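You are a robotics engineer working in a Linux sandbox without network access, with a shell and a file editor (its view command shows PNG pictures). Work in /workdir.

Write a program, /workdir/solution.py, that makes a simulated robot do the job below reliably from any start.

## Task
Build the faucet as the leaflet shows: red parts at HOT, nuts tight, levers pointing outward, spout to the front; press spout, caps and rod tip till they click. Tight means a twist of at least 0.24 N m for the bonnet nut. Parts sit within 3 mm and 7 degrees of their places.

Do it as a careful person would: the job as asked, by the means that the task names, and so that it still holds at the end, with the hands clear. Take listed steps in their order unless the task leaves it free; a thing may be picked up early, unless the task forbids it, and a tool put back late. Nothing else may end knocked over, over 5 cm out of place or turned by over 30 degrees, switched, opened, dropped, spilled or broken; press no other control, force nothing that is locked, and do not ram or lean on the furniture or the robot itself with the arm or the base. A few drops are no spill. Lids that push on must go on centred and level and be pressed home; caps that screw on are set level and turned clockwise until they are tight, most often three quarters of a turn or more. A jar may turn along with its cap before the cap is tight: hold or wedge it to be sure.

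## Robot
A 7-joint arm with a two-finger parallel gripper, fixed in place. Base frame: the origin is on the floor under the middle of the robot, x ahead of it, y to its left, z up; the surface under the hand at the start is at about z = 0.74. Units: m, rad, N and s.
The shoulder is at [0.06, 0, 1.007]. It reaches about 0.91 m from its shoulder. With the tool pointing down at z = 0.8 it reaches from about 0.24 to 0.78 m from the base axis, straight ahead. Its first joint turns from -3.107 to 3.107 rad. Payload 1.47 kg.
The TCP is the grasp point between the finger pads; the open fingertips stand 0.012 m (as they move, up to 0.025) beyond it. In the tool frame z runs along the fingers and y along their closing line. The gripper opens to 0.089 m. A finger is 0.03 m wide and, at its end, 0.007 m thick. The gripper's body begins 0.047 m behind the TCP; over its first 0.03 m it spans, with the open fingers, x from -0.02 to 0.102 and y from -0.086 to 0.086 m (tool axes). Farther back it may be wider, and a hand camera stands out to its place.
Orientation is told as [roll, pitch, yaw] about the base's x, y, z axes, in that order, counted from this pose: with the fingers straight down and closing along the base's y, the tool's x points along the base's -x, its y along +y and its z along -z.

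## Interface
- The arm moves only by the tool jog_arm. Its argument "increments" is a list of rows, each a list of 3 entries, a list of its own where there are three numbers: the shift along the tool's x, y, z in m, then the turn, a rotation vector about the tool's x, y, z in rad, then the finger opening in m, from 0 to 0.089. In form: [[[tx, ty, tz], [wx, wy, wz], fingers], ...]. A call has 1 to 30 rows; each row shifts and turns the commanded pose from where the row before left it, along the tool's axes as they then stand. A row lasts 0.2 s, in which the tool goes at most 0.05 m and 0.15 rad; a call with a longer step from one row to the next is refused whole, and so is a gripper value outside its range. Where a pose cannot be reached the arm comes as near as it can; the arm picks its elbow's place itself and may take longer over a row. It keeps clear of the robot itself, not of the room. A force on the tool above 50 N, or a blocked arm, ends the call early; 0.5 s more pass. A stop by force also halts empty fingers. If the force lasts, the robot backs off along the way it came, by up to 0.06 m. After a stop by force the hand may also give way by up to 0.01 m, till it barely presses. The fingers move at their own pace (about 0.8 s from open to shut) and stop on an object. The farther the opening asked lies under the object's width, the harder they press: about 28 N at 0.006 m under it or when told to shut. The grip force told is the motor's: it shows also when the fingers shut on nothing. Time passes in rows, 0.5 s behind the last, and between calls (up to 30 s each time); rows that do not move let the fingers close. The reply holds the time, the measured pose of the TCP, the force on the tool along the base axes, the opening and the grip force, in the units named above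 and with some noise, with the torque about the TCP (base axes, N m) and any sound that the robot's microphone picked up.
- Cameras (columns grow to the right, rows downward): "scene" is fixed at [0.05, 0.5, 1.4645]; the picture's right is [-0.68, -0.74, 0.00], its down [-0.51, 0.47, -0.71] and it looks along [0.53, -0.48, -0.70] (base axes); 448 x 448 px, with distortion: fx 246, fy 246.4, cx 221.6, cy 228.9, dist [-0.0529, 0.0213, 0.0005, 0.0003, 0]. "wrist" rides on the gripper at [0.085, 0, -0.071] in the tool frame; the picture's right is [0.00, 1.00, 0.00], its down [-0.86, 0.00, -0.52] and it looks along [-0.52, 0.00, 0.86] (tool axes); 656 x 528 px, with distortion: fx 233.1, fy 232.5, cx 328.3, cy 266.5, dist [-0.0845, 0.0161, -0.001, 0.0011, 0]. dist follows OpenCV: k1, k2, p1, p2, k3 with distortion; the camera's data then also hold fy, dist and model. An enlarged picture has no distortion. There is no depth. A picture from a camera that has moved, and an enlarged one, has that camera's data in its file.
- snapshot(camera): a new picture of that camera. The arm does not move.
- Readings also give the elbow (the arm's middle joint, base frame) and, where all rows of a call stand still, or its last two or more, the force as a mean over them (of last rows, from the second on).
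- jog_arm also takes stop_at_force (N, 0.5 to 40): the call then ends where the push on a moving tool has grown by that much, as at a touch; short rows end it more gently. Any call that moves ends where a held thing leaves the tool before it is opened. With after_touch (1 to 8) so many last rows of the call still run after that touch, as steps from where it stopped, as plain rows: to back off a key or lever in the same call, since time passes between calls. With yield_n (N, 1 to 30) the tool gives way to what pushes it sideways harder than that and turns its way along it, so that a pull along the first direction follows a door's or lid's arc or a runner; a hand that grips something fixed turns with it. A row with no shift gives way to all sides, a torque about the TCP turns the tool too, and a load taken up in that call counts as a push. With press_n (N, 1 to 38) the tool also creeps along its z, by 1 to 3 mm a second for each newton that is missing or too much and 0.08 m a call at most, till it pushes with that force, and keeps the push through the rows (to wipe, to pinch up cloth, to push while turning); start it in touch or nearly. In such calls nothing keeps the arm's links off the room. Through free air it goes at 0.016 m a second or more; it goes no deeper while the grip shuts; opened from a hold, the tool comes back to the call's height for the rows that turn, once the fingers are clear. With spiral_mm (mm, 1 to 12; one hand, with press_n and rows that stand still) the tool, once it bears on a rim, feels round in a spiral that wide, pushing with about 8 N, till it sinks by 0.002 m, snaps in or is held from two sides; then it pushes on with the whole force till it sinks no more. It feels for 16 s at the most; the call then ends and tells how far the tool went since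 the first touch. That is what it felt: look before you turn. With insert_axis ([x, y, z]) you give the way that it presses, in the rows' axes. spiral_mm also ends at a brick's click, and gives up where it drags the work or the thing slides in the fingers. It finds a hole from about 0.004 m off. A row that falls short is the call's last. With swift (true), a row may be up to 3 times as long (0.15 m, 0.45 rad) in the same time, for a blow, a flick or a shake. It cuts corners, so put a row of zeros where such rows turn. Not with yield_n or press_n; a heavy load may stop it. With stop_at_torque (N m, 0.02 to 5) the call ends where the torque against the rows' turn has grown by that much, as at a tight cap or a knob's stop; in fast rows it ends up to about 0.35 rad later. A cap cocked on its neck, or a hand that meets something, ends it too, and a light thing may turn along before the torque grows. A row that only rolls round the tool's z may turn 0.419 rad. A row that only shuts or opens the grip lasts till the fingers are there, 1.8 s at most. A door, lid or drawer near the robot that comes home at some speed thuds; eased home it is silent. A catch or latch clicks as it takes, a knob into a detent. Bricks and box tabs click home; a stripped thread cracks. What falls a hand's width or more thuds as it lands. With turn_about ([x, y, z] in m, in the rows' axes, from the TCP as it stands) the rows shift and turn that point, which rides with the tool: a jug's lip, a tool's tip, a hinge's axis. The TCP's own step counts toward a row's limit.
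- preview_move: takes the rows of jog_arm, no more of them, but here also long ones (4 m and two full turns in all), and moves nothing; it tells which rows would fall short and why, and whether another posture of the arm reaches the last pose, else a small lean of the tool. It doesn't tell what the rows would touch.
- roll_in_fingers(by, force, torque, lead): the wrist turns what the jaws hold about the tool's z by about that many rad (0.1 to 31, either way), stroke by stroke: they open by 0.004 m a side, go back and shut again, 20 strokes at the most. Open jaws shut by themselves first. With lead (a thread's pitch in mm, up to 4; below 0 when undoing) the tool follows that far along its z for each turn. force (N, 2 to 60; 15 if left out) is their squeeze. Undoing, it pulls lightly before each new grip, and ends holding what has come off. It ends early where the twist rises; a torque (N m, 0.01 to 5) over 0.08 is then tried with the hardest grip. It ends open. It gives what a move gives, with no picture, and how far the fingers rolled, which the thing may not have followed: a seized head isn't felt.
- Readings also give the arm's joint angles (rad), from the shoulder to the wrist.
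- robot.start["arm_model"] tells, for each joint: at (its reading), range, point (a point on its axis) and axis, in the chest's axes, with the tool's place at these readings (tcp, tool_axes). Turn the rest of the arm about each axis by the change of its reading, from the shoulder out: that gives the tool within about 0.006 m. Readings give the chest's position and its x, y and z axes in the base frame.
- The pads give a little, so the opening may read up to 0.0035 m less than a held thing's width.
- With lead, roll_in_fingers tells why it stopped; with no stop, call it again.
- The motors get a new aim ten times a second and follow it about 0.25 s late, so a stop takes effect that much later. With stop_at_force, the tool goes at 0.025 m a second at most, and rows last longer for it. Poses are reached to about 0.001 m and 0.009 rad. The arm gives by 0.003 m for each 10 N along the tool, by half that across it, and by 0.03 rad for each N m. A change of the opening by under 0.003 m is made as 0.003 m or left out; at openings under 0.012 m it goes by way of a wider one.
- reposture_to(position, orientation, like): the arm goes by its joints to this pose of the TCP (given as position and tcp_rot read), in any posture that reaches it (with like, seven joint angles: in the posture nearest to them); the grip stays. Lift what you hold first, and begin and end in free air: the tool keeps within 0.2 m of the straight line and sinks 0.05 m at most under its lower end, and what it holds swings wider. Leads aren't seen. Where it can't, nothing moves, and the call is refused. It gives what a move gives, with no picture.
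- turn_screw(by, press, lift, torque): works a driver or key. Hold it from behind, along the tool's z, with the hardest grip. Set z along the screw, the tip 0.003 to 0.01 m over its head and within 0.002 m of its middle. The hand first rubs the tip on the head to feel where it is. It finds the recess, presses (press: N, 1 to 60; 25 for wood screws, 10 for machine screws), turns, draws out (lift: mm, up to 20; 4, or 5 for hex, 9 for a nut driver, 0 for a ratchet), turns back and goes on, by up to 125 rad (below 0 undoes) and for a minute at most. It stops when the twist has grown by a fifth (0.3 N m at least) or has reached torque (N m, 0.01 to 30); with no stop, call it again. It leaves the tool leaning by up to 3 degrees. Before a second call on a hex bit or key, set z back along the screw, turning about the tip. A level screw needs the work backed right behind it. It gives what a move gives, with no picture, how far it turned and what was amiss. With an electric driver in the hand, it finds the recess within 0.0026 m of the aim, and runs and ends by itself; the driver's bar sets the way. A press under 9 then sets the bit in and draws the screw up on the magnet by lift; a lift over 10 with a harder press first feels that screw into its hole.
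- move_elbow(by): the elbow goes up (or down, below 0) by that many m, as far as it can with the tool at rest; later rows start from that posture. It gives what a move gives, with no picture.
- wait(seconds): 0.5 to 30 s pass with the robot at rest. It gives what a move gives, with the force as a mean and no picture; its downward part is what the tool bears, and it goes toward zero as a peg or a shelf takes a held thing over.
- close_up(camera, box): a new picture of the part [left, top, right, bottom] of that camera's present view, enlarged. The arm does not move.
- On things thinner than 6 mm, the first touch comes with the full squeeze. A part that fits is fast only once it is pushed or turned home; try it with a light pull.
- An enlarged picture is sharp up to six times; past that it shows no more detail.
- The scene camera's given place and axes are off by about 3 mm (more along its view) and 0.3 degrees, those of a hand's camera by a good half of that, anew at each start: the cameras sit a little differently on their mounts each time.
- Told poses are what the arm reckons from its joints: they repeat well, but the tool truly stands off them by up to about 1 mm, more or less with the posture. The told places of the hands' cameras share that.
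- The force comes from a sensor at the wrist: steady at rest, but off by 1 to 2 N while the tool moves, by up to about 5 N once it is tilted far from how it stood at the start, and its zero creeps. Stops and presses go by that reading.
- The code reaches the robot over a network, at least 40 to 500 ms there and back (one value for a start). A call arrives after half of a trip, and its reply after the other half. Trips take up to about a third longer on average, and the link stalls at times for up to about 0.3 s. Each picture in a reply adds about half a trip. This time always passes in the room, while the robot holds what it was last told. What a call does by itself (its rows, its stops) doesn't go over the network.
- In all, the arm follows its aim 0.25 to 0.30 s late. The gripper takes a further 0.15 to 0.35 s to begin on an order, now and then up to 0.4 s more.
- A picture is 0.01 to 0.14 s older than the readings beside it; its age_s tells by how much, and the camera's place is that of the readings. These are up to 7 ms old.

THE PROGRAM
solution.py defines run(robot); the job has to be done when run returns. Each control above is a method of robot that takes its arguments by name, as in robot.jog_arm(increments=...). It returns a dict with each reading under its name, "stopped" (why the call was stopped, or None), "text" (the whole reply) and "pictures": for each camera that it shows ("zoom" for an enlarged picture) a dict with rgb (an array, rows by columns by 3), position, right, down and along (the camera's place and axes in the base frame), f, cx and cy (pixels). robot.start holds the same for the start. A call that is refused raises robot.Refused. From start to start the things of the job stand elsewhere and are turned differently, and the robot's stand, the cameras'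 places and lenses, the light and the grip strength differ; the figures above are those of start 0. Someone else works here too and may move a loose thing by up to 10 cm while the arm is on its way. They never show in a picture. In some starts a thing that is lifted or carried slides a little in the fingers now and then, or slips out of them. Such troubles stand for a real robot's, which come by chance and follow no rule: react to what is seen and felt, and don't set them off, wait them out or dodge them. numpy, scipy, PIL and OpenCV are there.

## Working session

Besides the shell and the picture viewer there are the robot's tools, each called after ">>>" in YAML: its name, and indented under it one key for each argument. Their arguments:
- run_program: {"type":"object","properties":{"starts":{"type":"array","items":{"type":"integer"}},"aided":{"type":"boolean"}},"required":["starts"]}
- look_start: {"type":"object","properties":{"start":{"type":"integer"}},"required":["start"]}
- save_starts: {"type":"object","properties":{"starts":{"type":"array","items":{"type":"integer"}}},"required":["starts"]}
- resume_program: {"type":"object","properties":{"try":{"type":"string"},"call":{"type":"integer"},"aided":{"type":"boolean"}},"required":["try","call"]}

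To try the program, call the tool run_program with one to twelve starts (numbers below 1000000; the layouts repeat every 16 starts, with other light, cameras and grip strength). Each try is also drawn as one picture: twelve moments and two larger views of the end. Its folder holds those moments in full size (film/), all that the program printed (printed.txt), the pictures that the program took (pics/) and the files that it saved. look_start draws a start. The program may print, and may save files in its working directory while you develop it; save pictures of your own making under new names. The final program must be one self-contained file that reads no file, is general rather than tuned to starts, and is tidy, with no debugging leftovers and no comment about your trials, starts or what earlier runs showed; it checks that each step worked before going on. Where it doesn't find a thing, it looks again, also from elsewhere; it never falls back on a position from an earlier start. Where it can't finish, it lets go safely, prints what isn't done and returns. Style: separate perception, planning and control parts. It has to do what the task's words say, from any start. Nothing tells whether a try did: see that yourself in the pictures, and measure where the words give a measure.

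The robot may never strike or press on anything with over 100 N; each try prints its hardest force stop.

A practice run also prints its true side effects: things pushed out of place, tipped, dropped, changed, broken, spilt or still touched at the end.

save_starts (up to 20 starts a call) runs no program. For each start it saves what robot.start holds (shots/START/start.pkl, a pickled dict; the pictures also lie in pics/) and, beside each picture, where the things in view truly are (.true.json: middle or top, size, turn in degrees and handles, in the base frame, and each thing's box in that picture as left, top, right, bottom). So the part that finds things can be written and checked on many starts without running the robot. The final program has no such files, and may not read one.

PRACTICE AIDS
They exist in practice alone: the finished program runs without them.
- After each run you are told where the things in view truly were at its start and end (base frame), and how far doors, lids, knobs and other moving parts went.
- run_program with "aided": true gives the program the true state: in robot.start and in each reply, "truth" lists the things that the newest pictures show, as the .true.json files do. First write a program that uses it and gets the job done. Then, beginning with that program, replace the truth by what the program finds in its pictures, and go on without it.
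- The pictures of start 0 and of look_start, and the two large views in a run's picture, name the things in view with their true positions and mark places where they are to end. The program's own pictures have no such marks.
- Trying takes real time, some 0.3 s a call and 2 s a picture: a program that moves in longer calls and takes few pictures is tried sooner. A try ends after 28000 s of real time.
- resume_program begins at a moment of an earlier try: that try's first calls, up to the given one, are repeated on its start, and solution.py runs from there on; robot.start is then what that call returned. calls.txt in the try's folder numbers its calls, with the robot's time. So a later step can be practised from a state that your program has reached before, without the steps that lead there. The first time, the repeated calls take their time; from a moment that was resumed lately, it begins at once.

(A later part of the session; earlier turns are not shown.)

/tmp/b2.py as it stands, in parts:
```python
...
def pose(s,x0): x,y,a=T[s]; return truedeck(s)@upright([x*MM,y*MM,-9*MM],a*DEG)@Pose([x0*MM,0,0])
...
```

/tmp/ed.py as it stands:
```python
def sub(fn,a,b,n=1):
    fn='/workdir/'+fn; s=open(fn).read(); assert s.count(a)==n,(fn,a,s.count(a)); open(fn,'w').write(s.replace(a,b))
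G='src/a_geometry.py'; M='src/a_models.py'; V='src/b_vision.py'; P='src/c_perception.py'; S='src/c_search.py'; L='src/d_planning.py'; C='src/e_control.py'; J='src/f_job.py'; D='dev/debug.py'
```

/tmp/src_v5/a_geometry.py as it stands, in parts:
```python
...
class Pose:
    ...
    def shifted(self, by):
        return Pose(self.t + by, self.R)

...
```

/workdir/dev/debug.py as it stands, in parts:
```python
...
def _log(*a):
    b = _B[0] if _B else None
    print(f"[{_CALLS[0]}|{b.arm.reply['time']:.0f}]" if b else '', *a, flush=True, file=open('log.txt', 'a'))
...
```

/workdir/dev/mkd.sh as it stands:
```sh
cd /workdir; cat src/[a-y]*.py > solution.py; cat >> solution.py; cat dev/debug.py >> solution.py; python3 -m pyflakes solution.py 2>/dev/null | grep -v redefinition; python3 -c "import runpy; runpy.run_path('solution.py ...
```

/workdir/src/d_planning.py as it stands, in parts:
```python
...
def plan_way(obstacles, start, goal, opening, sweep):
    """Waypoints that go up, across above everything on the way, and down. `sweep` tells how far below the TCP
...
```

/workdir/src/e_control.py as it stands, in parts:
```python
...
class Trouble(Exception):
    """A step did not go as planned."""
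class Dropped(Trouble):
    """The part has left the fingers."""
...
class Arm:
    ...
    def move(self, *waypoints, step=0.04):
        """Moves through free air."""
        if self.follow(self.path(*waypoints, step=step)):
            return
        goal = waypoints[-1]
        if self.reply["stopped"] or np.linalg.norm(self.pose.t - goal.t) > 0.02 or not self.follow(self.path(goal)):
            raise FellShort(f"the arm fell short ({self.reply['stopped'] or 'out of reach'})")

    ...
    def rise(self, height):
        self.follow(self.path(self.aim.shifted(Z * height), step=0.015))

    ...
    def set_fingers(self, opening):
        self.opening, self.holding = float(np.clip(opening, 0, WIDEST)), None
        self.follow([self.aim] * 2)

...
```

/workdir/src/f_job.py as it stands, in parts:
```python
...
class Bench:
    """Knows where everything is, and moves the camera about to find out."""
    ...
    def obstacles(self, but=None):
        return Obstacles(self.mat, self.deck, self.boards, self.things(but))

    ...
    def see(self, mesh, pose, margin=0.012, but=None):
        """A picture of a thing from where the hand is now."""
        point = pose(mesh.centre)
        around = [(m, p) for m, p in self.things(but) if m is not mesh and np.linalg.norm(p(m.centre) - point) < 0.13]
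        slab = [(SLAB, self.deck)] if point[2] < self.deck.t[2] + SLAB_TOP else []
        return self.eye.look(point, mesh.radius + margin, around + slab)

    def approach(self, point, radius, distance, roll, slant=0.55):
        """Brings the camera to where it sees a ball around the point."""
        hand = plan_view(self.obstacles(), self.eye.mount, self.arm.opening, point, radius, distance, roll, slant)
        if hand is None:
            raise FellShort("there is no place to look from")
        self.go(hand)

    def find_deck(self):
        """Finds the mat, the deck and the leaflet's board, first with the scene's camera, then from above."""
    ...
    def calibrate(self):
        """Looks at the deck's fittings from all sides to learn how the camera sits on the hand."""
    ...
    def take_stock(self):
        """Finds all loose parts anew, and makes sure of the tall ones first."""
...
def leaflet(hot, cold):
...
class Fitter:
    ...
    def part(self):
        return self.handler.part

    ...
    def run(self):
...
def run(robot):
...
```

```bash
cd /workdir && cat /tmp/ed.py - > /tmp/e1.py <<'EOF'
sub(J,'''            self.approach(pose(mesh.centre), mesh.radius, distance, roll, slant)
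            view = self.see(mesh, pose, margin=0.008)
''','''            try:
                self.approach(pose(mesh.centre), mesh.radius, distance, roll, slant)
            except FellShort:
                continue
            view = self.see(mesh, pose, margin=0.008)
''')
sub(J,'''    def close_views(self, mesh, pose, but=None):''','''    def prepare(self):
        """Finds the deck, calibrates the camera on it and takes stock of the parts."""
        for _ in range(3):
            try:
                self.find_deck()
                self.calibrate()
                return self.take_stock()
            except Trouble as trouble:
                print(f"Looking again: {trouble}")
        raise Trouble("the bench cannot be made out")

    def close_views(self, mesh, pose, but=None):''')
sub(J,'''        bench.find_deck()
        bench.calibrate()
        bench.take_stock()
        steps = leaflet''','''        bench.prepare()
        steps = leaflet''')
sub(J,'''    bench.arm.rise(0.1)''','''    with suppress(Trouble):
        bench.arm.rise(0.1)''')
sub(J,'''def run(robot):
''','''def run(robot):
    """Builds the faucet, or says which steps are left undone."""
''')
sub(J,'''def leaflet(hot, cold):
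''','''def leaflet(hot, cold):
    """The steps in their order, given which valve is the hot one and which the cold."""
''')
sub(J,'''    def run(self):
''','''    def run(self):
        """Does the step and checks it; after trouble it takes up the step from where things then stand."""
''')
sub(S,'''class Part:
''','''class Part:
    """A part or a holder on the bench; it is `sure` once it has been seen clearly."""
''')
EOF
python3 /tmp/e1.py; cat > dev/drop_test.py <<'EOF'


_go0 = Bench.go; _DROP = {}
def _go1(self, goal, part=None, sweep=0.0):
    if not _DROP:
        import os, re
        n = int(re.findall(r'start(\d+)', os.getcwd())[-1]) if 'start' in os.getcwd() else int(abs(self.robot.start['position'][0]) * 1e5)
        rng = _DROP['rng'] = np.random.default_rng(n)
        _DROP['kinds'] = [str(rng.choice(g)) for g in (['ring', 'red cartridge', 'blue cartridge', 'red cartridge'], ['nut', 'bell', 'bell'], ['lever', 'red cap', 'blue cap'], ['rod', 'tip', 'spout'])]
        _log('WILL DROP', n, _DROP['kinds'])
    if part and part.kind.name in _DROP['kinds']:
        _DROP['kinds'].remove(part.kind.name); arm = self.arm
        way = plan_way(self.obstacles(part), arm.aim, goal, arm.opening, sweep); u = _DROP['rng'].uniform(0, .7)
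        arm.move(way[0], way[0].shifted(u * (way[1].t - way[0].t)), step=.025)
        arm.set_fingers(arm.width + 0.012); arm.set_fingers(0)
        raise Dropped("test drop")
    return _go0(self, goal, part, sweep)
Bench.go = _go1
EOF
sh dev/mkd.sh < dev/drop_test.py
```

```text
(no output)
```

>>> run_program:
  starts: [32,33,34,35,36,40,42,47]
  aided: true

```text
start 32: the program ran to its end; ended at 1510 s after 705 calls; force stops 0; side effects: none; picture: runs/035_start32/film.png
truly, at the start (base frame, m): red cartridge middle [0.595, -0.19, 0.785], turned -90.0 degrees; chrome bell cover middle [0.53, -0.315, 0.771], turned -95.0 degrees; faucet lever middle [0.401, -0.224, 0.757], turned 155.0 degrees; blue cartridge middle [0.595, 0.21, 0.785], turned -90.0 degrees; chrome bell cover middle [0.334, 0.345, 0.771], turned 55.0 degrees; faucet lever middle [0.408, 0.234, 0.757], turned 110.0 degrees; black base ring middle [0.317, 0.262, 0.753], turned -45.0 degrees; black base ring middle [0.417, 0.142, 0.754], turned -137.0 degrees; black base ring middle [0.495, -0.2, 0.754], turned -90.0 degrees; drain lift rod middle [0.5, 0.32, 0.794], turned -90.0 degrees; bonnet nut middle [0.595, -0.265, 0.758], turned -90.0 degrees; red index cap middle [0.466, -0.141, 0.755], turned 157.0 degrees; bonnet nut middle [0.595, 0.285, 0.758], turned -90.0 degrees; blue index cap middle [0.423, 0.393, 0.755], turned -32.0 degrees; faucet spout middle [0.423, -0.33, 0.803], turned -90.0 degrees; brass rod tip middle [0.436, -0.083, 0.757], turned 25.0 degrees
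truly, at the end (base frame, m): chrome bell cover middle [0.545, -0.092, 0.801], turned -74.0 degrees; faucet lever middle [0.545, -0.117, 0.833], turned -90.0 degrees; chrome bell cover middle [0.545, 0.112, 0.801], turned 14.0 degrees; faucet lever middle [0.545, 0.137, 0.833], turned 89.0 degrees; black base ring middle [0.545, -0.093, 0.774], turned -77.0 degrees; black base ring middle [0.545, 0.111, 0.774], turned -149.0 degrees; black base ring middle [0.545, 0.01, 0.774], turned -66.0 degrees; drain lift rod middle [0.582, 0.01, 0.814], turned -130.0 degrees; red index cap middle [0.545, 0.112, 0.848], turned -59.0 degrees; blue index cap middle [0.545, -0.092, 0.848], turned -152.0 degrees; faucet spout middle [0.504, 0.01, 0.834], turned -90.0 degrees; brass rod tip middle [0.582, 0.01, 0.862], turned 7.0 degrees; faucet deck middle [0.545, 0.01, 0.777], turned -90.0 degrees; faucet parts board middle [0.485, 0.01, 0.756], turned -90.0 degrees; faucet leaflet middle [0.787, 0.075, 0.873], turned -90.0 degrees
red cartridge (left): test drop
nut (left): test drop
blue cap (right): test drop
tip (guide): test drop
The faucet is built.

start 33: the program ran to its end; ended at 3422 s after 1202 calls; force stops 7, the hardest at 100 N; side effects: fc bell on the floor; picture: runs/035_start33/film.png
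truly, at the start (base frame, m): red cartridge middle [0.59, 0.322, 0.785], turned -45.0 degrees; chrome bell cover middle [0.693, 0.137, 0.768], turned -143.0 degrees; faucet lever middle [0.477, 0.152, 0.757], turned -45.0 degrees; blue cartridge middle [0.307, 0.605, 0.785], turned -45.0 degrees; chrome bell cover middle [0.048, 0.492, 0.771], turned 65.0 degrees; faucet lever middle [0.138, 0.492, 0.757], turned 135.0 degrees; black base ring middle [0.214, 0.78, 0.75], turned 46.0 degrees; black base ring middle [0.265, 0.565, 0.754], turned -94.0 degrees; black base ring middle [0.436, 0.238, 0.754], turned -136.0 degrees; drain lift rod middle [0.162, 0.615, 0.794], turned -45.0 degrees; bonnet nut middle [0.662, 0.269, 0.758], turned -45.0 degrees; red index cap middle [0.62, 0.343, 0.755], turned 157.0 degrees; bonnet nut middle [0.254, 0.658, 0.758], turned -45.0 degrees; blue index cap middle [0.114, 0.393, 0.746], turned 144.0 degrees; faucet spout middle [0.567, 0.101, 0.803], turned -45.0 degrees; brass rod tip middle [0.353, 0.316, 0.757], turned -39.0 degrees
truly, at the end (base frame, m): chrome bell cover middle [0.34, 0.5, 0.801], turned -87.0 degrees; faucet lever middle [0.477, 0.152, 0.757], turned -45.0 degrees; blue cartridge middle [0.485, 0.355, 0.809], turned -45.0 degrees; faucet lever middle [0.138, 0.492, 0.757], turned 135.0 degrees; black base ring middle [0.485, 0.356, 0.774], turned 4.0 degrees; black base ring middle [0.341, 0.5, 0.774], turned -119.0 degrees; black base ring middle [0.413, 0.428, 0.774], turned -154.0 degrees; drain lift rod middle [0.162, 0.615, 0.794], turned -45.0 degrees; bonnet nut middle [0.485, 0.355, 0.794], turned -40.0 degrees; blue index cap middle [0.114, 0.393, 0.746], turned 144.0 degrees; faucet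 spout middle [0.567, 0.1, 0.802], turned -45.0 degrees; brass rod tip middle [0.353, 0.316, 0.757], turned -39.0 degrees; faucet parts board middle [0.371, 0.386, 0.756], turned -45.0 degrees
ring (stub): the ring has moved
ring (right): the ring does not sit right
red cartridge (left): test drop
red cartridge (left): the red cartridge does not come to lie well
bell (left): test drop
bell (right): the bell is not where it was
bell (right): the bell has moved
bell (right): the bell is not where it was
bell (right): the bell is not where it was
bell (right): the bell is not where it was
bell (right): the bell is not where it was
bell (right): the bell is not where it was
Stopped: bell (right) failed again and again. Not done: bell (right), lever (left), lever (right), red cap (left), blue cap (right), rod (guide), tip (guide), spout (stub).

start 34: the program ran to its end; ended at 2864 s after 1297 calls; force stops 0; side effects: none; picture: runs/035_start34/film.png
truly, at the start (base frame, m): red cartridge middle [0.661, 0.322, 0.785], turned -45.0 degrees; chrome bell cover middle [0.65, 0.21, 0.771], turned 95.0 degrees; faucet lever middle [0.548, 0.152, 0.757], turned -45.0 degrees; blue cartridge middle [0.378, 0.605, 0.785], turned -45.0 degrees; chrome bell cover middle [0.143, 0.662, 0.768], turned 150.0 degrees; faucet lever middle [0.208, 0.492, 0.757], turned 135.0 degrees; black base ring middle [0.3, 0.541, 0.754], turned -45.0 degrees; black base ring middle [0.307, 0.393, 0.754], turned -45.0 degrees; black base ring middle [0.469, 0.193, 0.754], turned -74.0 degrees; drain lift rod middle [0.233, 0.615, 0.794], turned -45.0 degrees; bonnet nut middle [0.714, 0.269, 0.758], turned -45.0 degrees; red index cap middle [0.619, 0.294, 0.755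], turned -35.0 degrees; bonnet nut middle [0.313, 0.653, 0.758], turned -24.0 degrees; blue index cap middle [0.355, 0.697, 0.755], turned -169.0 degrees; faucet spout middle [0.638, 0.101, 0.803], turned -45.0 degrees; brass rod tip middle [0.412, 0.325, 0.757], turned 122.0 degrees
truly, at the end (base frame, m): chrome bell cover middle [0.411, 0.5, 0.801], turned 109.0 degrees; faucet lever middle [0.574, 0.338, 0.833], turned -45.0 degrees; chrome bell cover middle [0.556, 0.356, 0.801], turned 100.0 degrees; faucet lever middle [0.393, 0.518, 0.833], turned 136.0 degrees; black base ring middle [0.413, 0.5, 0.774], turned -105.0 degrees; black base ring middle [0.484, 0.427, 0.774], turned -61.0 degrees; black base ring middle [0.556, 0.355, 0.774], turned -62.0 degrees; drain lift rod middle [0.51, 0.454, 0.814], turned -79.0 degrees; red index cap middle [0.411, 0.5, 0.848], turned 59.0 degrees; blue index cap middle [0.557, 0.356, 0.848], turned 163.0 degrees; faucet spout middle [0.585, 0.144, 0.765], turned -82.0 degrees; brass rod tip middle [0.51, 0.454, 0.862], turned 124.0 degrees; faucet parts board middle [0.441, 0.385, 0.756], turned -45.0 degrees; faucet deck middle [0.484, 0.428, 0.777], turned -45.0 degrees; faucet leaflet middle [0.724, 0.541, 0.873], turned -52.0 degrees
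ring (left): test drop
nut (left): test drop
nut (left): the nut has moved
lever (left): test drop
spout (stub): test drop
spout (stub): the spout does not come to lie well
spout (stub): the spout does not come to lie well
spout (stub): the spout does not come to lie well
spout (stub): the spout does not come to lie well
spout (stub): the spout does not come to lie well
spout (stub): the spout does not come to lie well
Stopped: spout (stub) failed again and again. Not done: spout (stub).

start 35: the program ran to its end; ended at 4366 s after 1690 calls; force stops 10, the hardest at 125 N; side effects: fc knob on the floor; picture: runs/035_start35/film.png
truly, at the start (base frame, m): red cartridge middle [0.696, 0.287, 0.785], turned -45.0 degrees; chrome bell cover middle [0.824, 0.084, 0.762], turned -146.0 degrees; faucet lever middle [0.583, 0.117, 0.757], turned -45.0 degrees; blue cartridge middle [0.413, 0.569, 0.785], turned -45.0 degrees; chrome bell cover middle [0.243, 0.336, 0.769], turned 143.0 degrees; faucet lever middle [0.244, 0.456, 0.757], turned 135.0 degrees; black base ring middle [0.136, 0.467, 0.754], turned -39.0 degrees; black base ring middle [0.327, 0.39, 0.754], turned -78.0 degrees; black base ring middle [0.609, 0.19, 0.754], turned 165.0 degrees; bonnet nut middle [0.749, 0.245, 0.758], turned -77.0 degrees; red index cap middle [0.717, 0.334, 0.755], turned -148.0 degrees; bonnet nut middle [0.36, 0.622, 0.758], turned -45.0 degrees; blue index cap middle [0.29, 0.656, 0.755], turned -1.0 degrees; faucet spout middle [0.673, 0.066, 0.803], turned -45.0 degrees; brass rod tip middle [0.46, 0.319, 0.757], turned 135.0 degrees; faucet parts board middle [0.477, 0.35, 0.756], turned -45.0 degrees
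truly, at the end (base frame, m): chrome bell cover middle [0.447, 0.465, 0.801], turned -93.0 degrees; faucet lever middle [0.609, 0.303, 0.833], turned -45.0 degrees; chrome bell cover middle [0.591, 0.321, 0.801], turned 94.0 degrees; faucet lever middle [0.43, 0.482, 0.833], turned 134.0 degrees; black base ring middle [0.447, 0.465, 0.774], turned -75.0 degrees; black base ring middle [0.591, 0.321, 0.774], turned -92.0 degrees; black base ring middle [0.519, 0.393, 0.774], turned -169.0 degrees; drain lift rod middle [0.545, 0.418, 0.814], turned -67.0 degrees; red index cap middle [0.447, 0.464, 0.848], turned -118.0 degrees; blue index cap middle [0.591, 0.32, 0.848], turned 4.0 degrees; faucet spout middle [0.672, 0.065, 0.802], turned -45.0 degrees
ring (left): test drop
nut (right): the nut has moved
bell (left): test drop
bell (right): the bell has moved
lever (left): the part left the fingers
blue cap (right): test drop
tip (guide): test drop
tip (guide): the robot refused a move (it found no way there; nothing moved)
tip (guide): the tip is not where it was
tip (guide): the tip is not where it was
tip (guide): the tip is nowhere to be seen
tip (guide): the tip is nowhere to be seen
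tip (guide): the tip is nowhere to be seen
Stopped: tip (guide) failed again and again. Not done: tip (guide), spout (stub).

start 36: the program ran to its end; ended at 1909 s after 828 calls; force stops 0; side effects: none; picture: runs/035_start36/film.png
truly, at the start (base frame, m): red cartridge middle [0.555, 0.286, 0.785], turned -45.0 degrees; chrome bell cover middle [0.614, 0.018, 0.762], turned 18.0 degrees; faucet lever middle [0.442, 0.117, 0.757], turned -45.0 degrees; blue cartridge middle [0.272, 0.569, 0.785], turned -45.0 degrees; chrome bell cover middle [0.145, 0.334, 0.771], turned 102.0 degrees; faucet lever middle [0.08, 0.444, 0.757], turned -153.0 degrees; black base ring middle [0.15, 0.523, 0.754], turned 120.0 degrees; black base ring middle [0.385, 0.257, 0.754], turned -41.0 degrees; black base ring middle [0.36, 0.151, 0.754], turned -62.0 degrees; drain lift rod middle [0.127, 0.58, 0.794], turned -45.0 degrees; bonnet nut middle [0.608, 0.233, 0.758], turned -45.0 degrees; red index cap middle [0.53, 0.366, 0.755], turned -125.0 degrees; bonnet nut middle [0.219, 0.622, 0.758], turned -45.0 degrees; blue index cap middle [-0.016, 0.524, 0.755], turned 110.0 degrees; faucet spout middle [0.532, 0.066, 0.803], turned -45.0 degrees; brass rod tip middle [0.256, 0.368, 0.757], turned -162.0 degrees
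truly, at the end (base frame, m): chrome bell cover middle [0.451, 0.32, 0.801], turned 59.0 degrees; faucet lever middle [0.468, 0.302, 0.833], turned -44.0 degrees; chrome bell cover middle [0.306, 0.465, 0.801], turned 93.0 degrees; faucet lever middle [0.288, 0.482, 0.833], turned 135.0 degrees; black base ring middle [0.306, 0.464, 0.774], turned 107.0 degrees; black base ring middle [0.378, 0.393, 0.774], turned -25.0 degrees; black base ring middle [0.451, 0.32, 0.774], turned -54.0 degrees; drain lift rod middle [0.404, 0.418, 0.814], turned -72.0 degrees; red index cap middle [0.305, 0.464, 0.848], turned -48.0 degrees; blue index cap middle [0.45, 0.32, 0.848], turned 46.0 degrees; faucet spout middle [0.349, 0.363, 0.834], turned -45.0 degrees; brass rod tip middle [0.404, 0.418, 0.862], turned -56.0 degrees; faucet deck middle [0.378, 0.392, 0.777], turned -45.0 degrees; faucet parts board middle [0.336, 0.35, 0.756], turned -45.0 degrees; faucet leaflet middle [0.521, 0.633, 0.873], turned -51.0 degrees
red cartridge (left): test drop
red cartridge (left): the red cartridge does not sit right
nut (left): test drop
red cap (left): test drop
tip (guide): test drop
The faucet is built.

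start 40: the program ran to its end; ended at 1178 s after 376 calls; force stops 0; side effects: none; picture: runs/035_start40/film.png
truly, at the start (base frame, m): red cartridge middle [0.555, 0.287, 0.785], turned -45.0 degrees; chrome bell cover middle [0.741, 0.134, 0.762], turned 11.0 degrees; faucet lever middle [0.443, 0.132, 0.757], turned 126.0 degrees; blue cartridge middle [0.272, 0.569, 0.785], turned -45.0 degrees; chrome bell cover middle [-0.042, 0.462, 0.767], turned 34.0 degrees; faucet lever middle [0.102, 0.456, 0.757], turned 135.0 degrees; black base ring middle [0.293, 0.186, 0.754], turned 58.0 degrees; black base ring middle [0.187, 0.384, 0.754], turned 141.0 degrees; black base ring middle [0.414, 0.212, 0.754], turned 40.0 degrees; drain lift rod middle [0.127, 0.58, 0.794], turned -45.0 degrees; bonnet nut middle [0.608, 0.234, 0.758], turned -45.0 degrees; red index cap middle [0.525, 0.351, 0.755], turned -37.0 degrees; bonnet nut middle [0.236, 0.614, 0.758], turned 51.0 degrees; blue index cap middle [0.104, 0.644, 0.755], turned 174.0 degrees; faucet spout middle [0.532, 0.066, 0.803], turned -45.0 degrees; brass rod tip middle [0.329, 0.309, 0.757], turned 148.0 degrees
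truly, at the end (base frame, m): red cartridge middle [0.307, 0.465, 0.809], turned -45.0 degrees; chrome bell cover middle [0.741, 0.134, 0.762], turned 11.0 degrees; faucet lever middle [0.443, 0.132, 0.757], turned 126.0 degrees; blue cartridge middle [0.311, 0.374, 0.77], turned -80.0 degrees; chrome bell cover middle [-0.042, 0.462, 0.767], turned 34.0 degrees; faucet lever middle [0.102, 0.456, 0.757], turned 135.0 degrees; black base ring middle [0.45, 0.321, 0.774], turned 53.0 degrees; black base ring middle [0.307, 0.465, 0.774], turned 138.0 degrees; black base ring middle [0.379, 0.393, 0.774], turned 65.0 degrees; drain lift rod middle [0.127, 0.58, 0.794], turned -45.0 degrees; bonnet nut middle [0.608, 0.234, 0.758], turned -45.0 degrees; red index cap middle [0.525, 0.351, 0.755], turned -37.0 degrees; bonnet nut middle [0.236, 0.614, 0.758], turned 51.0 degrees; blue index cap middle [0.104, 0.644, 0.755], turned 174.0 degrees; faucet spout middle [0.532, 0.065, 0.802], turned -45.0 degrees; brass rod tip middle [0.329, 0.309, 0.757], turned 148.0 degrees
blue cartridge (right): test drop
blue cartridge (right): the fingers missed the blue cartridge
blue cartridge (right): the fingers missed the blue cartridge
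blue cartridge (right): the fingers missed the blue cartridge
blue cartridge (right): the fingers missed the blue cartridge
blue cartridge (right): the fingers missed the blue cartridge
blue cartridge (right): the fingers missed the blue cartridge
Stopped: blue cartridge (right) failed again and again. Not done: blue cartridge (right), nut (left), nut (right), bell (left), bell (right), lever (left), lever (right), red cap (left), blue cap (right), rod (guide), tip (guide), spout (stub).

start 42: the program ran to its end; ended at 2509 s after 948 calls; force stops 0; side effects: none; picture: runs/035_start42/film.png
truly, at the start (base frame, m): red cartridge middle [0.661, 0.18, 0.785], turned -45.0 degrees; chrome bell cover middle [0.744, -0.059, 0.762], turned 137.0 degrees; faucet lever middle [0.548, 0.011, 0.757], turned -45.0 degrees; blue cartridge middle [0.378, 0.463, 0.785], turned -45.0 degrees; chrome bell cover middle [0.184, 0.248, 0.768], turned 85.0 degrees; faucet lever middle [0.221, 0.35, 0.757], turned -43.0 degrees; black base ring middle [0.186, 0.445, 0.754], turned -49.0 degrees; black base ring middle [0.306, 0.378, 0.754], turned 60.0 degrees; black base ring middle [0.445, 0.084, 0.754], turned 49.0 degrees; drain lift rod middle [0.233, 0.474, 0.794], turned -45.0 degrees; bonnet nut middle [0.714, 0.127, 0.758], turned -45.0 degrees; red index cap middle [0.337, 0.303, 0.755], turned -163.0 degrees; bonnet nut middle [0.325, 0.516, 0.758], turned -45.0 degrees; blue index cap middle [0.12, 0.334, 0.755], turned -87.0 degrees; faucet spout middle [0.638, -0.041, 0.803], turned -45.0 degrees; brass rod tip middle [0.405, 0.175, 0.757], turned 172.0 degrees
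truly, at the end (base frame, m): red cartridge middle [0.661, 0.18, 0.785], turned -45.0 degrees; chrome bell cover middle [0.744, -0.059, 0.762], turned 137.0 degrees; faucet lever middle [0.548, 0.011, 0.757], turned -45.0 degrees; blue cartridge middle [0.378, 0.463, 0.785], turned -45.0 degrees; chrome bell cover middle [0.184, 0.248, 0.768], turned 85.0 degrees; faucet lever middle [0.221, 0.35, 0.757], turned -43.0 degrees; black base ring middle [0.412, 0.359, 0.774], turned -64.0 degrees; black base ring middle [0.353, 0.352, 0.768], turned 68.0 degrees; black base ring middle [0.484, 0.287, 0.774], turned 74.0 degrees; drain lift rod middle [0.233, 0.474, 0.794], turned -45.0 degrees; bonnet nut middle [0.714, 0.127, 0.758], turned -45.0 degrees; red index cap middle [0.337, 0.303, 0.755], turned -163.0 degrees; bonnet nut middle [0.325, 0.516, 0.758], turned -45.0 degrees; blue index cap middle [0.12, 0.334, 0.755], turned -87.0 degrees; faucet spout middle [0.638, -0.041, 0.803], turned -45.0 degrees; brass rod tip middle [0.405, 0.175, 0.757], turned 172.0 degrees
ring (left): test drop
ring (right): the ring is nowhere to be seen
ring (right): the ring is nowhere to be seen
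ring (right): the ring is nowhere to be seen
ring (right): the ring is nowhere to be seen
ring (right): the ring is nowhere to be seen
ring (right): the ring is nowhere to be seen
ring (right): the ring is nowhere to be seen
Stopped: ring (right) failed again and again. Not done: ring (right), red cartridge (left), blue cartridge (right), nut (left), nut (right), bell (left), bell (right), lever (left), lever (right), red cap (left), blue cap (right), rod (guide), tip (guide), spout (stub).

start 47: the program ran to its end; ended at 1970 s after 887 calls; force stops 0; side effects: none; picture: runs/035_start47/film.png
truly, at the start (base frame, m): red cartridge middle [0.732, 0.251, 0.785], turned -45.0 degrees; chrome bell cover middle [0.863, 0.065, 0.762], turned 37.0 degrees; faucet lever middle [0.619, 0.081, 0.757], turned -45.0 degrees; blue cartridge middle [0.449, 0.534, 0.785], turned -45.0 degrees; chrome bell cover middle [0.142, 0.425, 0.767], turned 65.0 degrees; faucet lever middle [0.279, 0.421, 0.757], turned 135.0 degrees; black base ring middle [0.368, 0.257, 0.754], turned -153.0 degrees; black base ring middle [0.344, 0.342, 0.754], turned 61.0 degrees; black base ring middle [0.667, 0.206, 0.754], turned 46.0 degrees; drain lift rod middle [0.304, 0.544, 0.794], turned -45.0 degrees; bonnet nut middle [0.785, 0.198, 0.758], turned -45.0 degrees; red index cap middle [0.555, 0.21, 0.755], turned 28.0 degrees; bonnet nut middle [0.393, 0.601, 0.758], turned 9.0 degrees; blue index cap middle [0.373, 0.539, 0.755], turned 69.0 degrees; faucet spout middle [0.709, 0.03, 0.803], turned -45.0 degrees; brass rod tip middle [0.47, 0.207, 0.757], turned 50.0 degrees
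truly, at the end (base frame, m): chrome bell cover middle [0.483, 0.429, 0.801], turned 68.0 degrees; faucet lever middle [0.645, 0.267, 0.833], turned -45.0 degrees; chrome bell cover middle [0.627, 0.285, 0.801], turned 12.0 degrees; faucet lever middle [0.465, 0.447, 0.833], turned 134.0 degrees; black base ring middle [0.627, 0.285, 0.774], turned -173.0 degrees; black base ring middle [0.483, 0.429, 0.774], turned 84.0 degrees; black base ring middle [0.555, 0.357, 0.774], turned 114.0 degrees; drain lift rod middle [0.581, 0.384, 0.814], turned -77.0 degrees; red index cap middle [0.483, 0.429, 0.848], turned 35.0 degrees; blue index cap middle [0.627, 0.285, 0.848], turned 42.0 degrees; faucet spout middle [0.526, 0.328, 0.834], turned -45.0 degrees; brass rod tip middle [0.581, 0.384, 0.862], turned 62.0 degrees; faucet deck middle [0.555, 0.357, 0.777], turned -45.0 degrees; faucet parts board middle [0.513, 0.315, 0.756], turned -45.0 degrees; faucet leaflet middle [0.726, 0.535, 0.873], turned -48.0 degrees
ring (left): test drop
bell (left): test drop
red cap (left): test drop
red cap (left): the red cap does not go down
spout (stub): test drop
The faucet is built.
```

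```bash
cd /workdir && awk '/STEP bell \(left\)/,/END/' runs/035_start33/log.txt | grep -v "^\S* *spot" | cut -c1-215 | head -90
```

```text
[485|1205] STEP bell (left) real 2955s
[489|1214]   locate bell s=0.66 at [ 48.6 491.9 749.4] moved [ 0.6 -0.  -0.2] tilt 0.1 yaw -2 err [ 0.5 -0.1  0.9] tilt 0 yaw 65.0
[489|1214]   plan cost 0.01 grip-lean 0 lean 0 roll -0.06 at [ 0.   0.  29.3] open 59 (6.3s)
[491|1219]   take bell s=0.66 d(tool)=[ 0.4 -0.5 -0. ] err [0.1 0.3 0.9] tilt 0 yaw 65.0
[494|1225]     grip 44.4 of 45.0 F [ 0.  -0.3  0.1] 26.6N
[497|1228]     heard thud F [-0.6, 0.1, -0.5]
[498|1230]     heard thud, thud F [-0.7, 0.3, -0.6]
[498|1231] TROUBLE test drop at [0.098 0.488 0.902] in ['run', 'place', 'insert', 'carry', '_go1']
[504|1240]   on_post bell s=0.32 off [ 2.2  9.1 -2.5] tilt 17 err [-351.5  366.    30.6] tilt 18 yaw -142.0
[520|1297]   locate spout s=0.65 at [597.4 131.1 751.3] moved [-4.8 -4.1 -1.3] tilt 4.6 yaw -135 err [ 1.6  1.5 -1.3] tilt 5 yaw -45.0
[524|1305]   locate bell s=0.36 at [247.9 178.2 762.8] moved [ 11.2 -12.4  -0.3] tilt 90.2 yaw -160 err [-452.6   62.4   -5.3] tilt 18 yaw -142.0
[528|1317]   locate bell s=0.33 at [578.8  28.3 771.1] moved [27.5  4.5  8.6] tilt 67.6 yaw -140 err [-129.   -94.1   11.6] tilt 18 yaw -142.0
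[532|1342]   locate bell s=0.38 at [370.   86.5 763. ] moved [-31.5  16.9  -0.9] tilt 92.2 yaw -46 err [-338.9  -66.4   -5.9] tilt 18 yaw -142.0
[536|1357]   locate bell s=0.74 at [688.  140.4 747.5] moved [ 1.8 -2.2 -1.2] tilt 17.7 yaw -4 err [-0.1 -1.4  0.9] tilt 18 yaw -142.0
[541|1388]     unwound [ 0.96 -0.02  0.1   1.69  0.    1.48 -0.  ]
[543|1391]   locate bell s=0.32 at [223.4 328.2 782.2] moved [-22.4  25.7  -0.2] tilt 121.2 yaw 134 err [-455.9  204.8    2.6] tilt 18 yaw -142.0
[547|1405]   locate bell s=0.32 at [232.8 321.8 783.9] moved [-1.3  6.9  1.3] tilt 121.9 yaw 134 err [-446.7  198.2    4. ] tilt 18 yaw -142.0
[551|1418]   locate bell s=0.30 at [602.8  53.6 771.1] moved [28.   8.5  8.4] tilt 67.3 yaw -141 err [-104.7  -68.5   11.7] tilt 18 yaw -142.0
[567|1479]   locate bell s=0.41 at [358.2  82.9 773.8] moved [ 22.8 -24.   -1.3] tilt 122.9 yaw -136 err [-348.1  -40.7   -6.4] tilt 18 yaw -142.0
[571|1490]   locate bell s=0.36 at [204.  258.8 761.5] moved [ 15.7 -26.4   0.6] tilt 85.0 yaw -44 err [-504.9  105.9   -4.5] tilt 18 yaw -142.0
[575|1503]   locate bell s=0.38 at [ 51.6 399.7 762.7] moved [26.  12.1  2.3] tilt 83.1 yaw 142 err [-625.6  278.5   -2.6] tilt 18 yaw -142.0
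[579|1519]   locate bell s=0.23 at [503.1 -87.7 763.8] moved [  8.6 -34.    1.5] tilt 91.2 yaw 45 err [-205.8 -208.7   -4.7] tilt 18 yaw -142.0
[583|1531]   locate bell s=0.39 at [ 94.8 380.1 760.4] moved [ 16.5 -13.5   7.2] tilt 64.3 yaw 155 err [-612.5  228.8    2.2] tilt 18 yaw -142.0
[587|1545]   locate bell s=0.42 at [179.5 281.6 762. ] moved [-5.1 11.7  0.9] tilt 88.3 yaw -44 err [-529.4  128.6   -5.4] tilt 18 yaw -142.0
[603|1588]   locate bell s=0.35 at [-140.5  580.   771.6] moved [11.2 -2.9 -0.7] tilt 114.4 yaw -45 err [-180.  -480.5  739.3] tilt 180 yaw -26.0
[607|1600]   locate bell s=0.35 at [-142.4  576.8  772.7] moved [20.7  9.6 -1.3] tilt 119.0 yaw -44 err [-181.3 -483.1  738.8] tilt 180 yaw -26.0
[611|1611]   locate bell s=0.35 at [-159.   596.2  772.8] moved [13.8 -4.3 -0. ] tilt 115.7 yaw -44 err [-198.4 -464.1  740. ] tilt 180 yaw -26.0
[615|1627]   locate bell s=0.31 at [455.8 -20.1 762.1] moved [ 9.6  9.3 -8. ] tilt 108.4 yaw -30 err [-252.3 -172.1  -13. ] tilt 18 yaw -142.0
[619|1640]   locate bell s=0.36 at [257.3 209.3 763.2] moved [ 24.3 -31.3   4.7] tilt 78.8 yaw -51 err [-451.4   56.8   -0.4] tilt 18 yaw -142.0
[623|1656]   locate bell s=0.33 at [-112.6  542.5  780. ] moved [  1.4 -26.5  10.2] tilt 107.6 yaw -59 err [-820.8  390.3    5.2] tilt 18 yaw -142.0
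[639|1704]   locate bell s=0.33 at [269.7 196.1 762.2] moved [ 9.1 13.4  2.9] tilt 80.6 yaw 133 err [-439.3   43.7   -2.1] tilt 18 yaw -142.0
[642|1714]     stopped: stopped in row 6: the arm was blocked (arm near the robot's body); the commanded pose is now the measured one
[642|1715] TROUBLE the arm fell short (stopped in row 6: the arm was blocked (arm near the robot's body); the commanded pose is now the measured one) at [-0.279  0.601  0.874] in ['approach', '_go1', 'go', 'travel',
[643|1715]     stopped: stopped in row 4: the arm was blocked (arm near the robot's body); the commanded pose is now the measured one
[645|1720]     unwound [ 1.39 -0.02  0.2   1.68  0.    1.48 -0.01]
[647|1723]   locate bell s=0.43 at [-291.9  660.7  763. ] moved [-5.5 31.7  0.1] tilt 90.0 yaw 43 err [-301.9 -402.   740. ] tilt 180 yaw -26.0
[651|1734]   locate bell s=0.35 at [-180.5  618.8  772.4] moved [ 17.7 -10.2  -0.3] tilt 115.4 yaw -42 err [-219.9 -441.6  739.7] tilt 180 yaw -26.0
[654|1741]     stopped: stopped in row 5: the force on the tool passed its limit at 64 N (the readings are from after the stop); the commanded pose is now the measured one
[654|1743] TROUBLE the arm fell short (stopped in row 5: the force on the tool passed its limit at 64 N (the readings are from after the stop); the commanded pose is now the measured one) at [-0.261  0.626  0.886] i
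[655|1743]     stopped: stopped in row 8: the force on the tool passed its limit at 100 N (the readings are from after the stop); the commanded pose is now the measured one
[657|1752]     unwound [ 1.31 -0.02  0.28  1.68  0.    1.48 -0.01]
[659|1756]   locate bell s=0.36 at [-218.   649.3  773.2] moved [11.6 22.3 -1.4] tilt 121.2 yaw -46 err [-256.6 -410.2  738.5] tilt 180 yaw -26.0
[663|1772]   locate bell s=0.41 at [259.6 144.1 764.3] moved [  0.7 -18.1   2.5] tilt 90.2 yaw -168 err [-438.3   29.    -3.8] tilt 18 yaw -142.0
[666|1783]     stopped: stopped in row 9: the arm was blocked (arm near the robot's body); the commanded pose is now the measured one
[666|1786] TROUBLE the arm fell short (stopped in row 9: the arm was blocked (arm near the robot's body); the commanded pose is now the measured one) at [-0.206  0.64   0.875] in ['approach', '_go1', 'go', 'travel',
[667|1786]     stopped: stopped in row 3: the arm was blocked (arm near the robot's body); the commanded pose is now the measured one
[669|1790]     unwound [ 1.53 -0.02  0.07  1.69  0.    1.48  0.  ]
[671|1794]   locate bell s=0.35 at [-188.2  626.7  771.1] moved [ -7.4 -25.   -1.6] tilt 115.6 yaw -45 err [-227.5 -433.7  738.4] tilt 180 yaw -26.0
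[687|1839]   locate bell s=0.38 at [241.4 184.2 761.9] moved [  5.8 -15.6  -1.2] tilt 90.3 yaw -158 err [-459.8   68.1   -6.2] tilt 18 yaw -142.0
[691|1850]   locate bell s=0.39 at [204.6 258.3 761.4] moved [ 15.9 -26.7   0.5] tilt 84.9 yaw -44 err [-504.3  105.5   -4.6] tilt 18 yaw -142.0
[695|1866]   locate bell s=0.31 at [473.1 -98.2 775.4] moved [  5.3 -50.8  -2.7] tilt 136.5 yaw 117 err [-208.8 -224.5   -8.9] tilt 18 yaw -142.0
[699|1876]   locate bell s=0.27 at [559.   17.8 756.7] moved [15.5 -9.9 -6.3] tilt 69.8 yaw -138 err [-148.9 -104.2   -3.5] tilt 18 yaw -142.0
[703|1894]   locate bell s=0.45 at [ 36.3 411.3 761.3] moved [46.4 -7.6  3.6] tilt 79.8 yaw 135 err [-641.1  289.9   -2.8] tilt 18 yaw -142.0
[707|1911]   locate bell s=0.70 at [687.7 141.4 748. ] moved [-0.3  1.   0.5] tilt 17.8 yaw -1 err [-0.4 -0.4  1.4] tilt 18 yaw -142.0
[707|1911]   plan cost 0.17 grip-lean 0 lean 18 roll -0.05 at [ 0.   0.  29.3] open 59 (0.1s)
[709|1933]   take bell s=0.70 d(tool)=[ 0.1  0.3 -0.1] err [-0.2 -0.7  1.4] tilt 18 yaw -142.0
[712|1940]     grip 44.1 of 45.0 F [0.  0.1 0.2] 27.7N
[716|1948]   in_hand bell s=0.79 d(tool)=[-0.  -0.2  0.5] r=[-0.   0.3  0.4] err [-366.6  331.   120.2] tilt 18 yaw -142.0
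[717|1948]   insert cartridge s=0.56 d(tool)=[-0.5 -0.9  0. ] 
[721|1958]     touch [-0.1  0.3  2. ] F [0.3 0.  1. ]
[725|1962]   check bell s=0.76 d(tool)=[-0.4 -0.9  0.2] r=[-0.3  0.   0.6] err [-352.4  362.5   34.2] tilt 18 yaw -142.0
[725|1962] STEP bell (right) real 4343s
[729|1969]   locate bell s=0.41 at [ 46.  413.6 761.6] moved [-21.8 -29.3  -3.7] tilt 90.2 yaw -45 err [-662.9  260.7   -6.4] tilt 18 yaw -142.0
[729|1969] TROUBLE the bell is not where it was at [0.071 0.445 0.874] in ['run', '_fit2', 'run', 'place', 'take_for']
[747|2033]   locate spout s=0.64 at [597.4 131.1 751.6] moved [-3.9 -4.8 -1. ] tilt 4.6 yaw -135 err [ 1.6  1.5 -1.1] tilt 5 yaw -45.0
[751|2042]   locate bell s=0.37 at [251.  290.8 779.2] moved [ 6.3 -9.8 -0.4] tilt 113.1 yaw 135 err [-427.3  168.4    2.3] tilt 18 yaw -142.0
[755|2057]   locate bell s=0.32 at [610.8  61.  769.6] moved [23.5  4.3  6.9] tilt 67.1 yaw -130 err [-96.8 -61.3  10.4] tilt 18 yaw -142.0
[759|2084]   locate bell s=0.37 at [305.8 239.  780. ] moved [ 17.5 -16.2  -0.6] tilt 116.0 yaw 134 err [-372.9  116.3    2.2] tilt 18 yaw -142.0
[763|2103]   locate bell s=0.33 at [590.4  41.1 769.9] moved [27.2  3.8  6.5] tilt 67.9 yaw -130 err [-117.3  -81.1   10.4] tilt 18 yaw -142.0
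[767|2125]   locate bell s=0.43 at [379.1  79.6 762.3] moved [ 9.4 41.4  0.2] tilt 87.6 yaw 132 err [-298.   -41.5   -4.8] tilt 18 yaw -142.0
[783|2170]   locate bell s=0.38 at [ 60.3 391.2 761.5] moved [34.3  2.6  0.9] tilt 83.6 yaw 139 err [-616.9  270.    -4. ] tilt 18 yaw -142.0
[786|2185]     unwound [ 1.14 -0.03  0.42  1.69  0.02  1.47 -0.01]
[790|2192]   locate bell s=0.39 at [188.  273.9 761.5] moved [ 13.8 -29.6   1.4] tilt 85.8 yaw -43 err [-520.9  121.1   -4.9] tilt 18 yaw -142.0
[794|2205]   locate bell s=0.35 at [241.6 223.3 758.8] moved [ 20.9 -31.3  -0.3] tilt 80.3 yaw -44 err [-467.1   70.6   -5.4] tilt 18 yaw -142.0
[798|2215]   locate bell s=0.40 at [180.  280.7 761.6] moved [-6.1 10.7  0.7] tilt 87.8 yaw -44 err [-528.9  127.8   -5.5] tilt 18 yaw -142.0
[802|2228]   locate bell s=0.34 at [223.3 240.7 759.7] moved [ 14.5 -26.2  -0. ] tilt 81.7 yaw -46 err [-485.5   88.    -5.1] tilt 18 yaw -142.0
[806|2242]   locate bell s=0.41 at [361.2  98.4 761.5] moved [-9.3 -2.5 -1.1] tilt 88.9 yaw -45 err [-347.7  -54.5   -6.1] tilt 18 yaw -142.0
[822|2284]   locate bell s=0.36 at [-149.7  582.6  772.4] moved [25.  13.4 -2.2] tilt 121.1 yaw -44 err [-188.3 -477.   737.8] tilt 180 yaw -26.0
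[826|2294]   locate bell s=0.29 at [-122.   520.8  752.9] moved [  8. -40.  -7.] tilt 82.0 yaw -98 err [-169.3 -525.2  733.1] tilt 180 yaw -26.0
[830|2305]   locate bell s=0.34 at [-183.4  621.6  771.9] moved [-4.5 19.4 -1.2] tilt 116.8 yaw -44 err [-222.6 -438.6  738.8] tilt 180 yaw -26.0
[834|2319]   locate bell s=0.37 at [252.4 173.  763. ] moved [ 10.9 -11.9   1.3] tilt 90.2 yaw -161 err [-447.6   57.4   -5. ] tilt 18 yaw -142.0
[838|2335]   locate bell s=0.34 at [-143.5  582.   772.4] moved [13.7 -0.1 -0.5] tilt 115.8 yaw -43 err [-182.8 -478.3  739.6] tilt 180 yaw -26.0
[842|2345]   locate bell s=0.24 at [-181.4  555.9  760.7] moved [  2.1 -41.5   8. ] tilt 62.9 yaw -37 err [-193.7 -474.6  747.9] tilt 180 yaw -26.0
[858|2391]   locate bell s=0.38 at [250.9 124.8 763.3] moved [  9.9 -12.4   0.3] tilt 90.2 yaw -171 err [-445.6   10.    -4.7] tilt 18 yaw -142.0
[862|2404]   locate bell s=0.34 at [-203.7  641.2  771.3] moved [ 1.2 11.9 -1.8] tilt 116.8 yaw -45 err [-242.9 -419.1  738.1] tilt 180 yaw -26.0
[866|2418]   locate bell s=0.45 at [-324.   613.3  762.6] moved [-40.8 -18.9  -0.3] tilt 89.8 yaw 30 err [-337.4 -451.9  739.7] tilt 180 yaw -26.0
[869|2424]     stopped: stopped in row 10: the force on the tool passed its limit at 61 N (the readings are from after the stop); the commanded pose is now the measured one
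[869|2427] TROUBLE the arm fell short (stopped in row 10: the force on the tool passed its limit at 61 N (the readings are from after the stop); the commanded pose is now the measured one) at [-0.35   0.558  0.872] 
[870|2427]     stopped: stopped in row 1: the arm was blocked (arm near the robot's body); the commanded pose is now the measured one
[872|2432]     unwound [ 1.26 -0.02  0.33  1.68  0.01  1.48 -0.  ]
```

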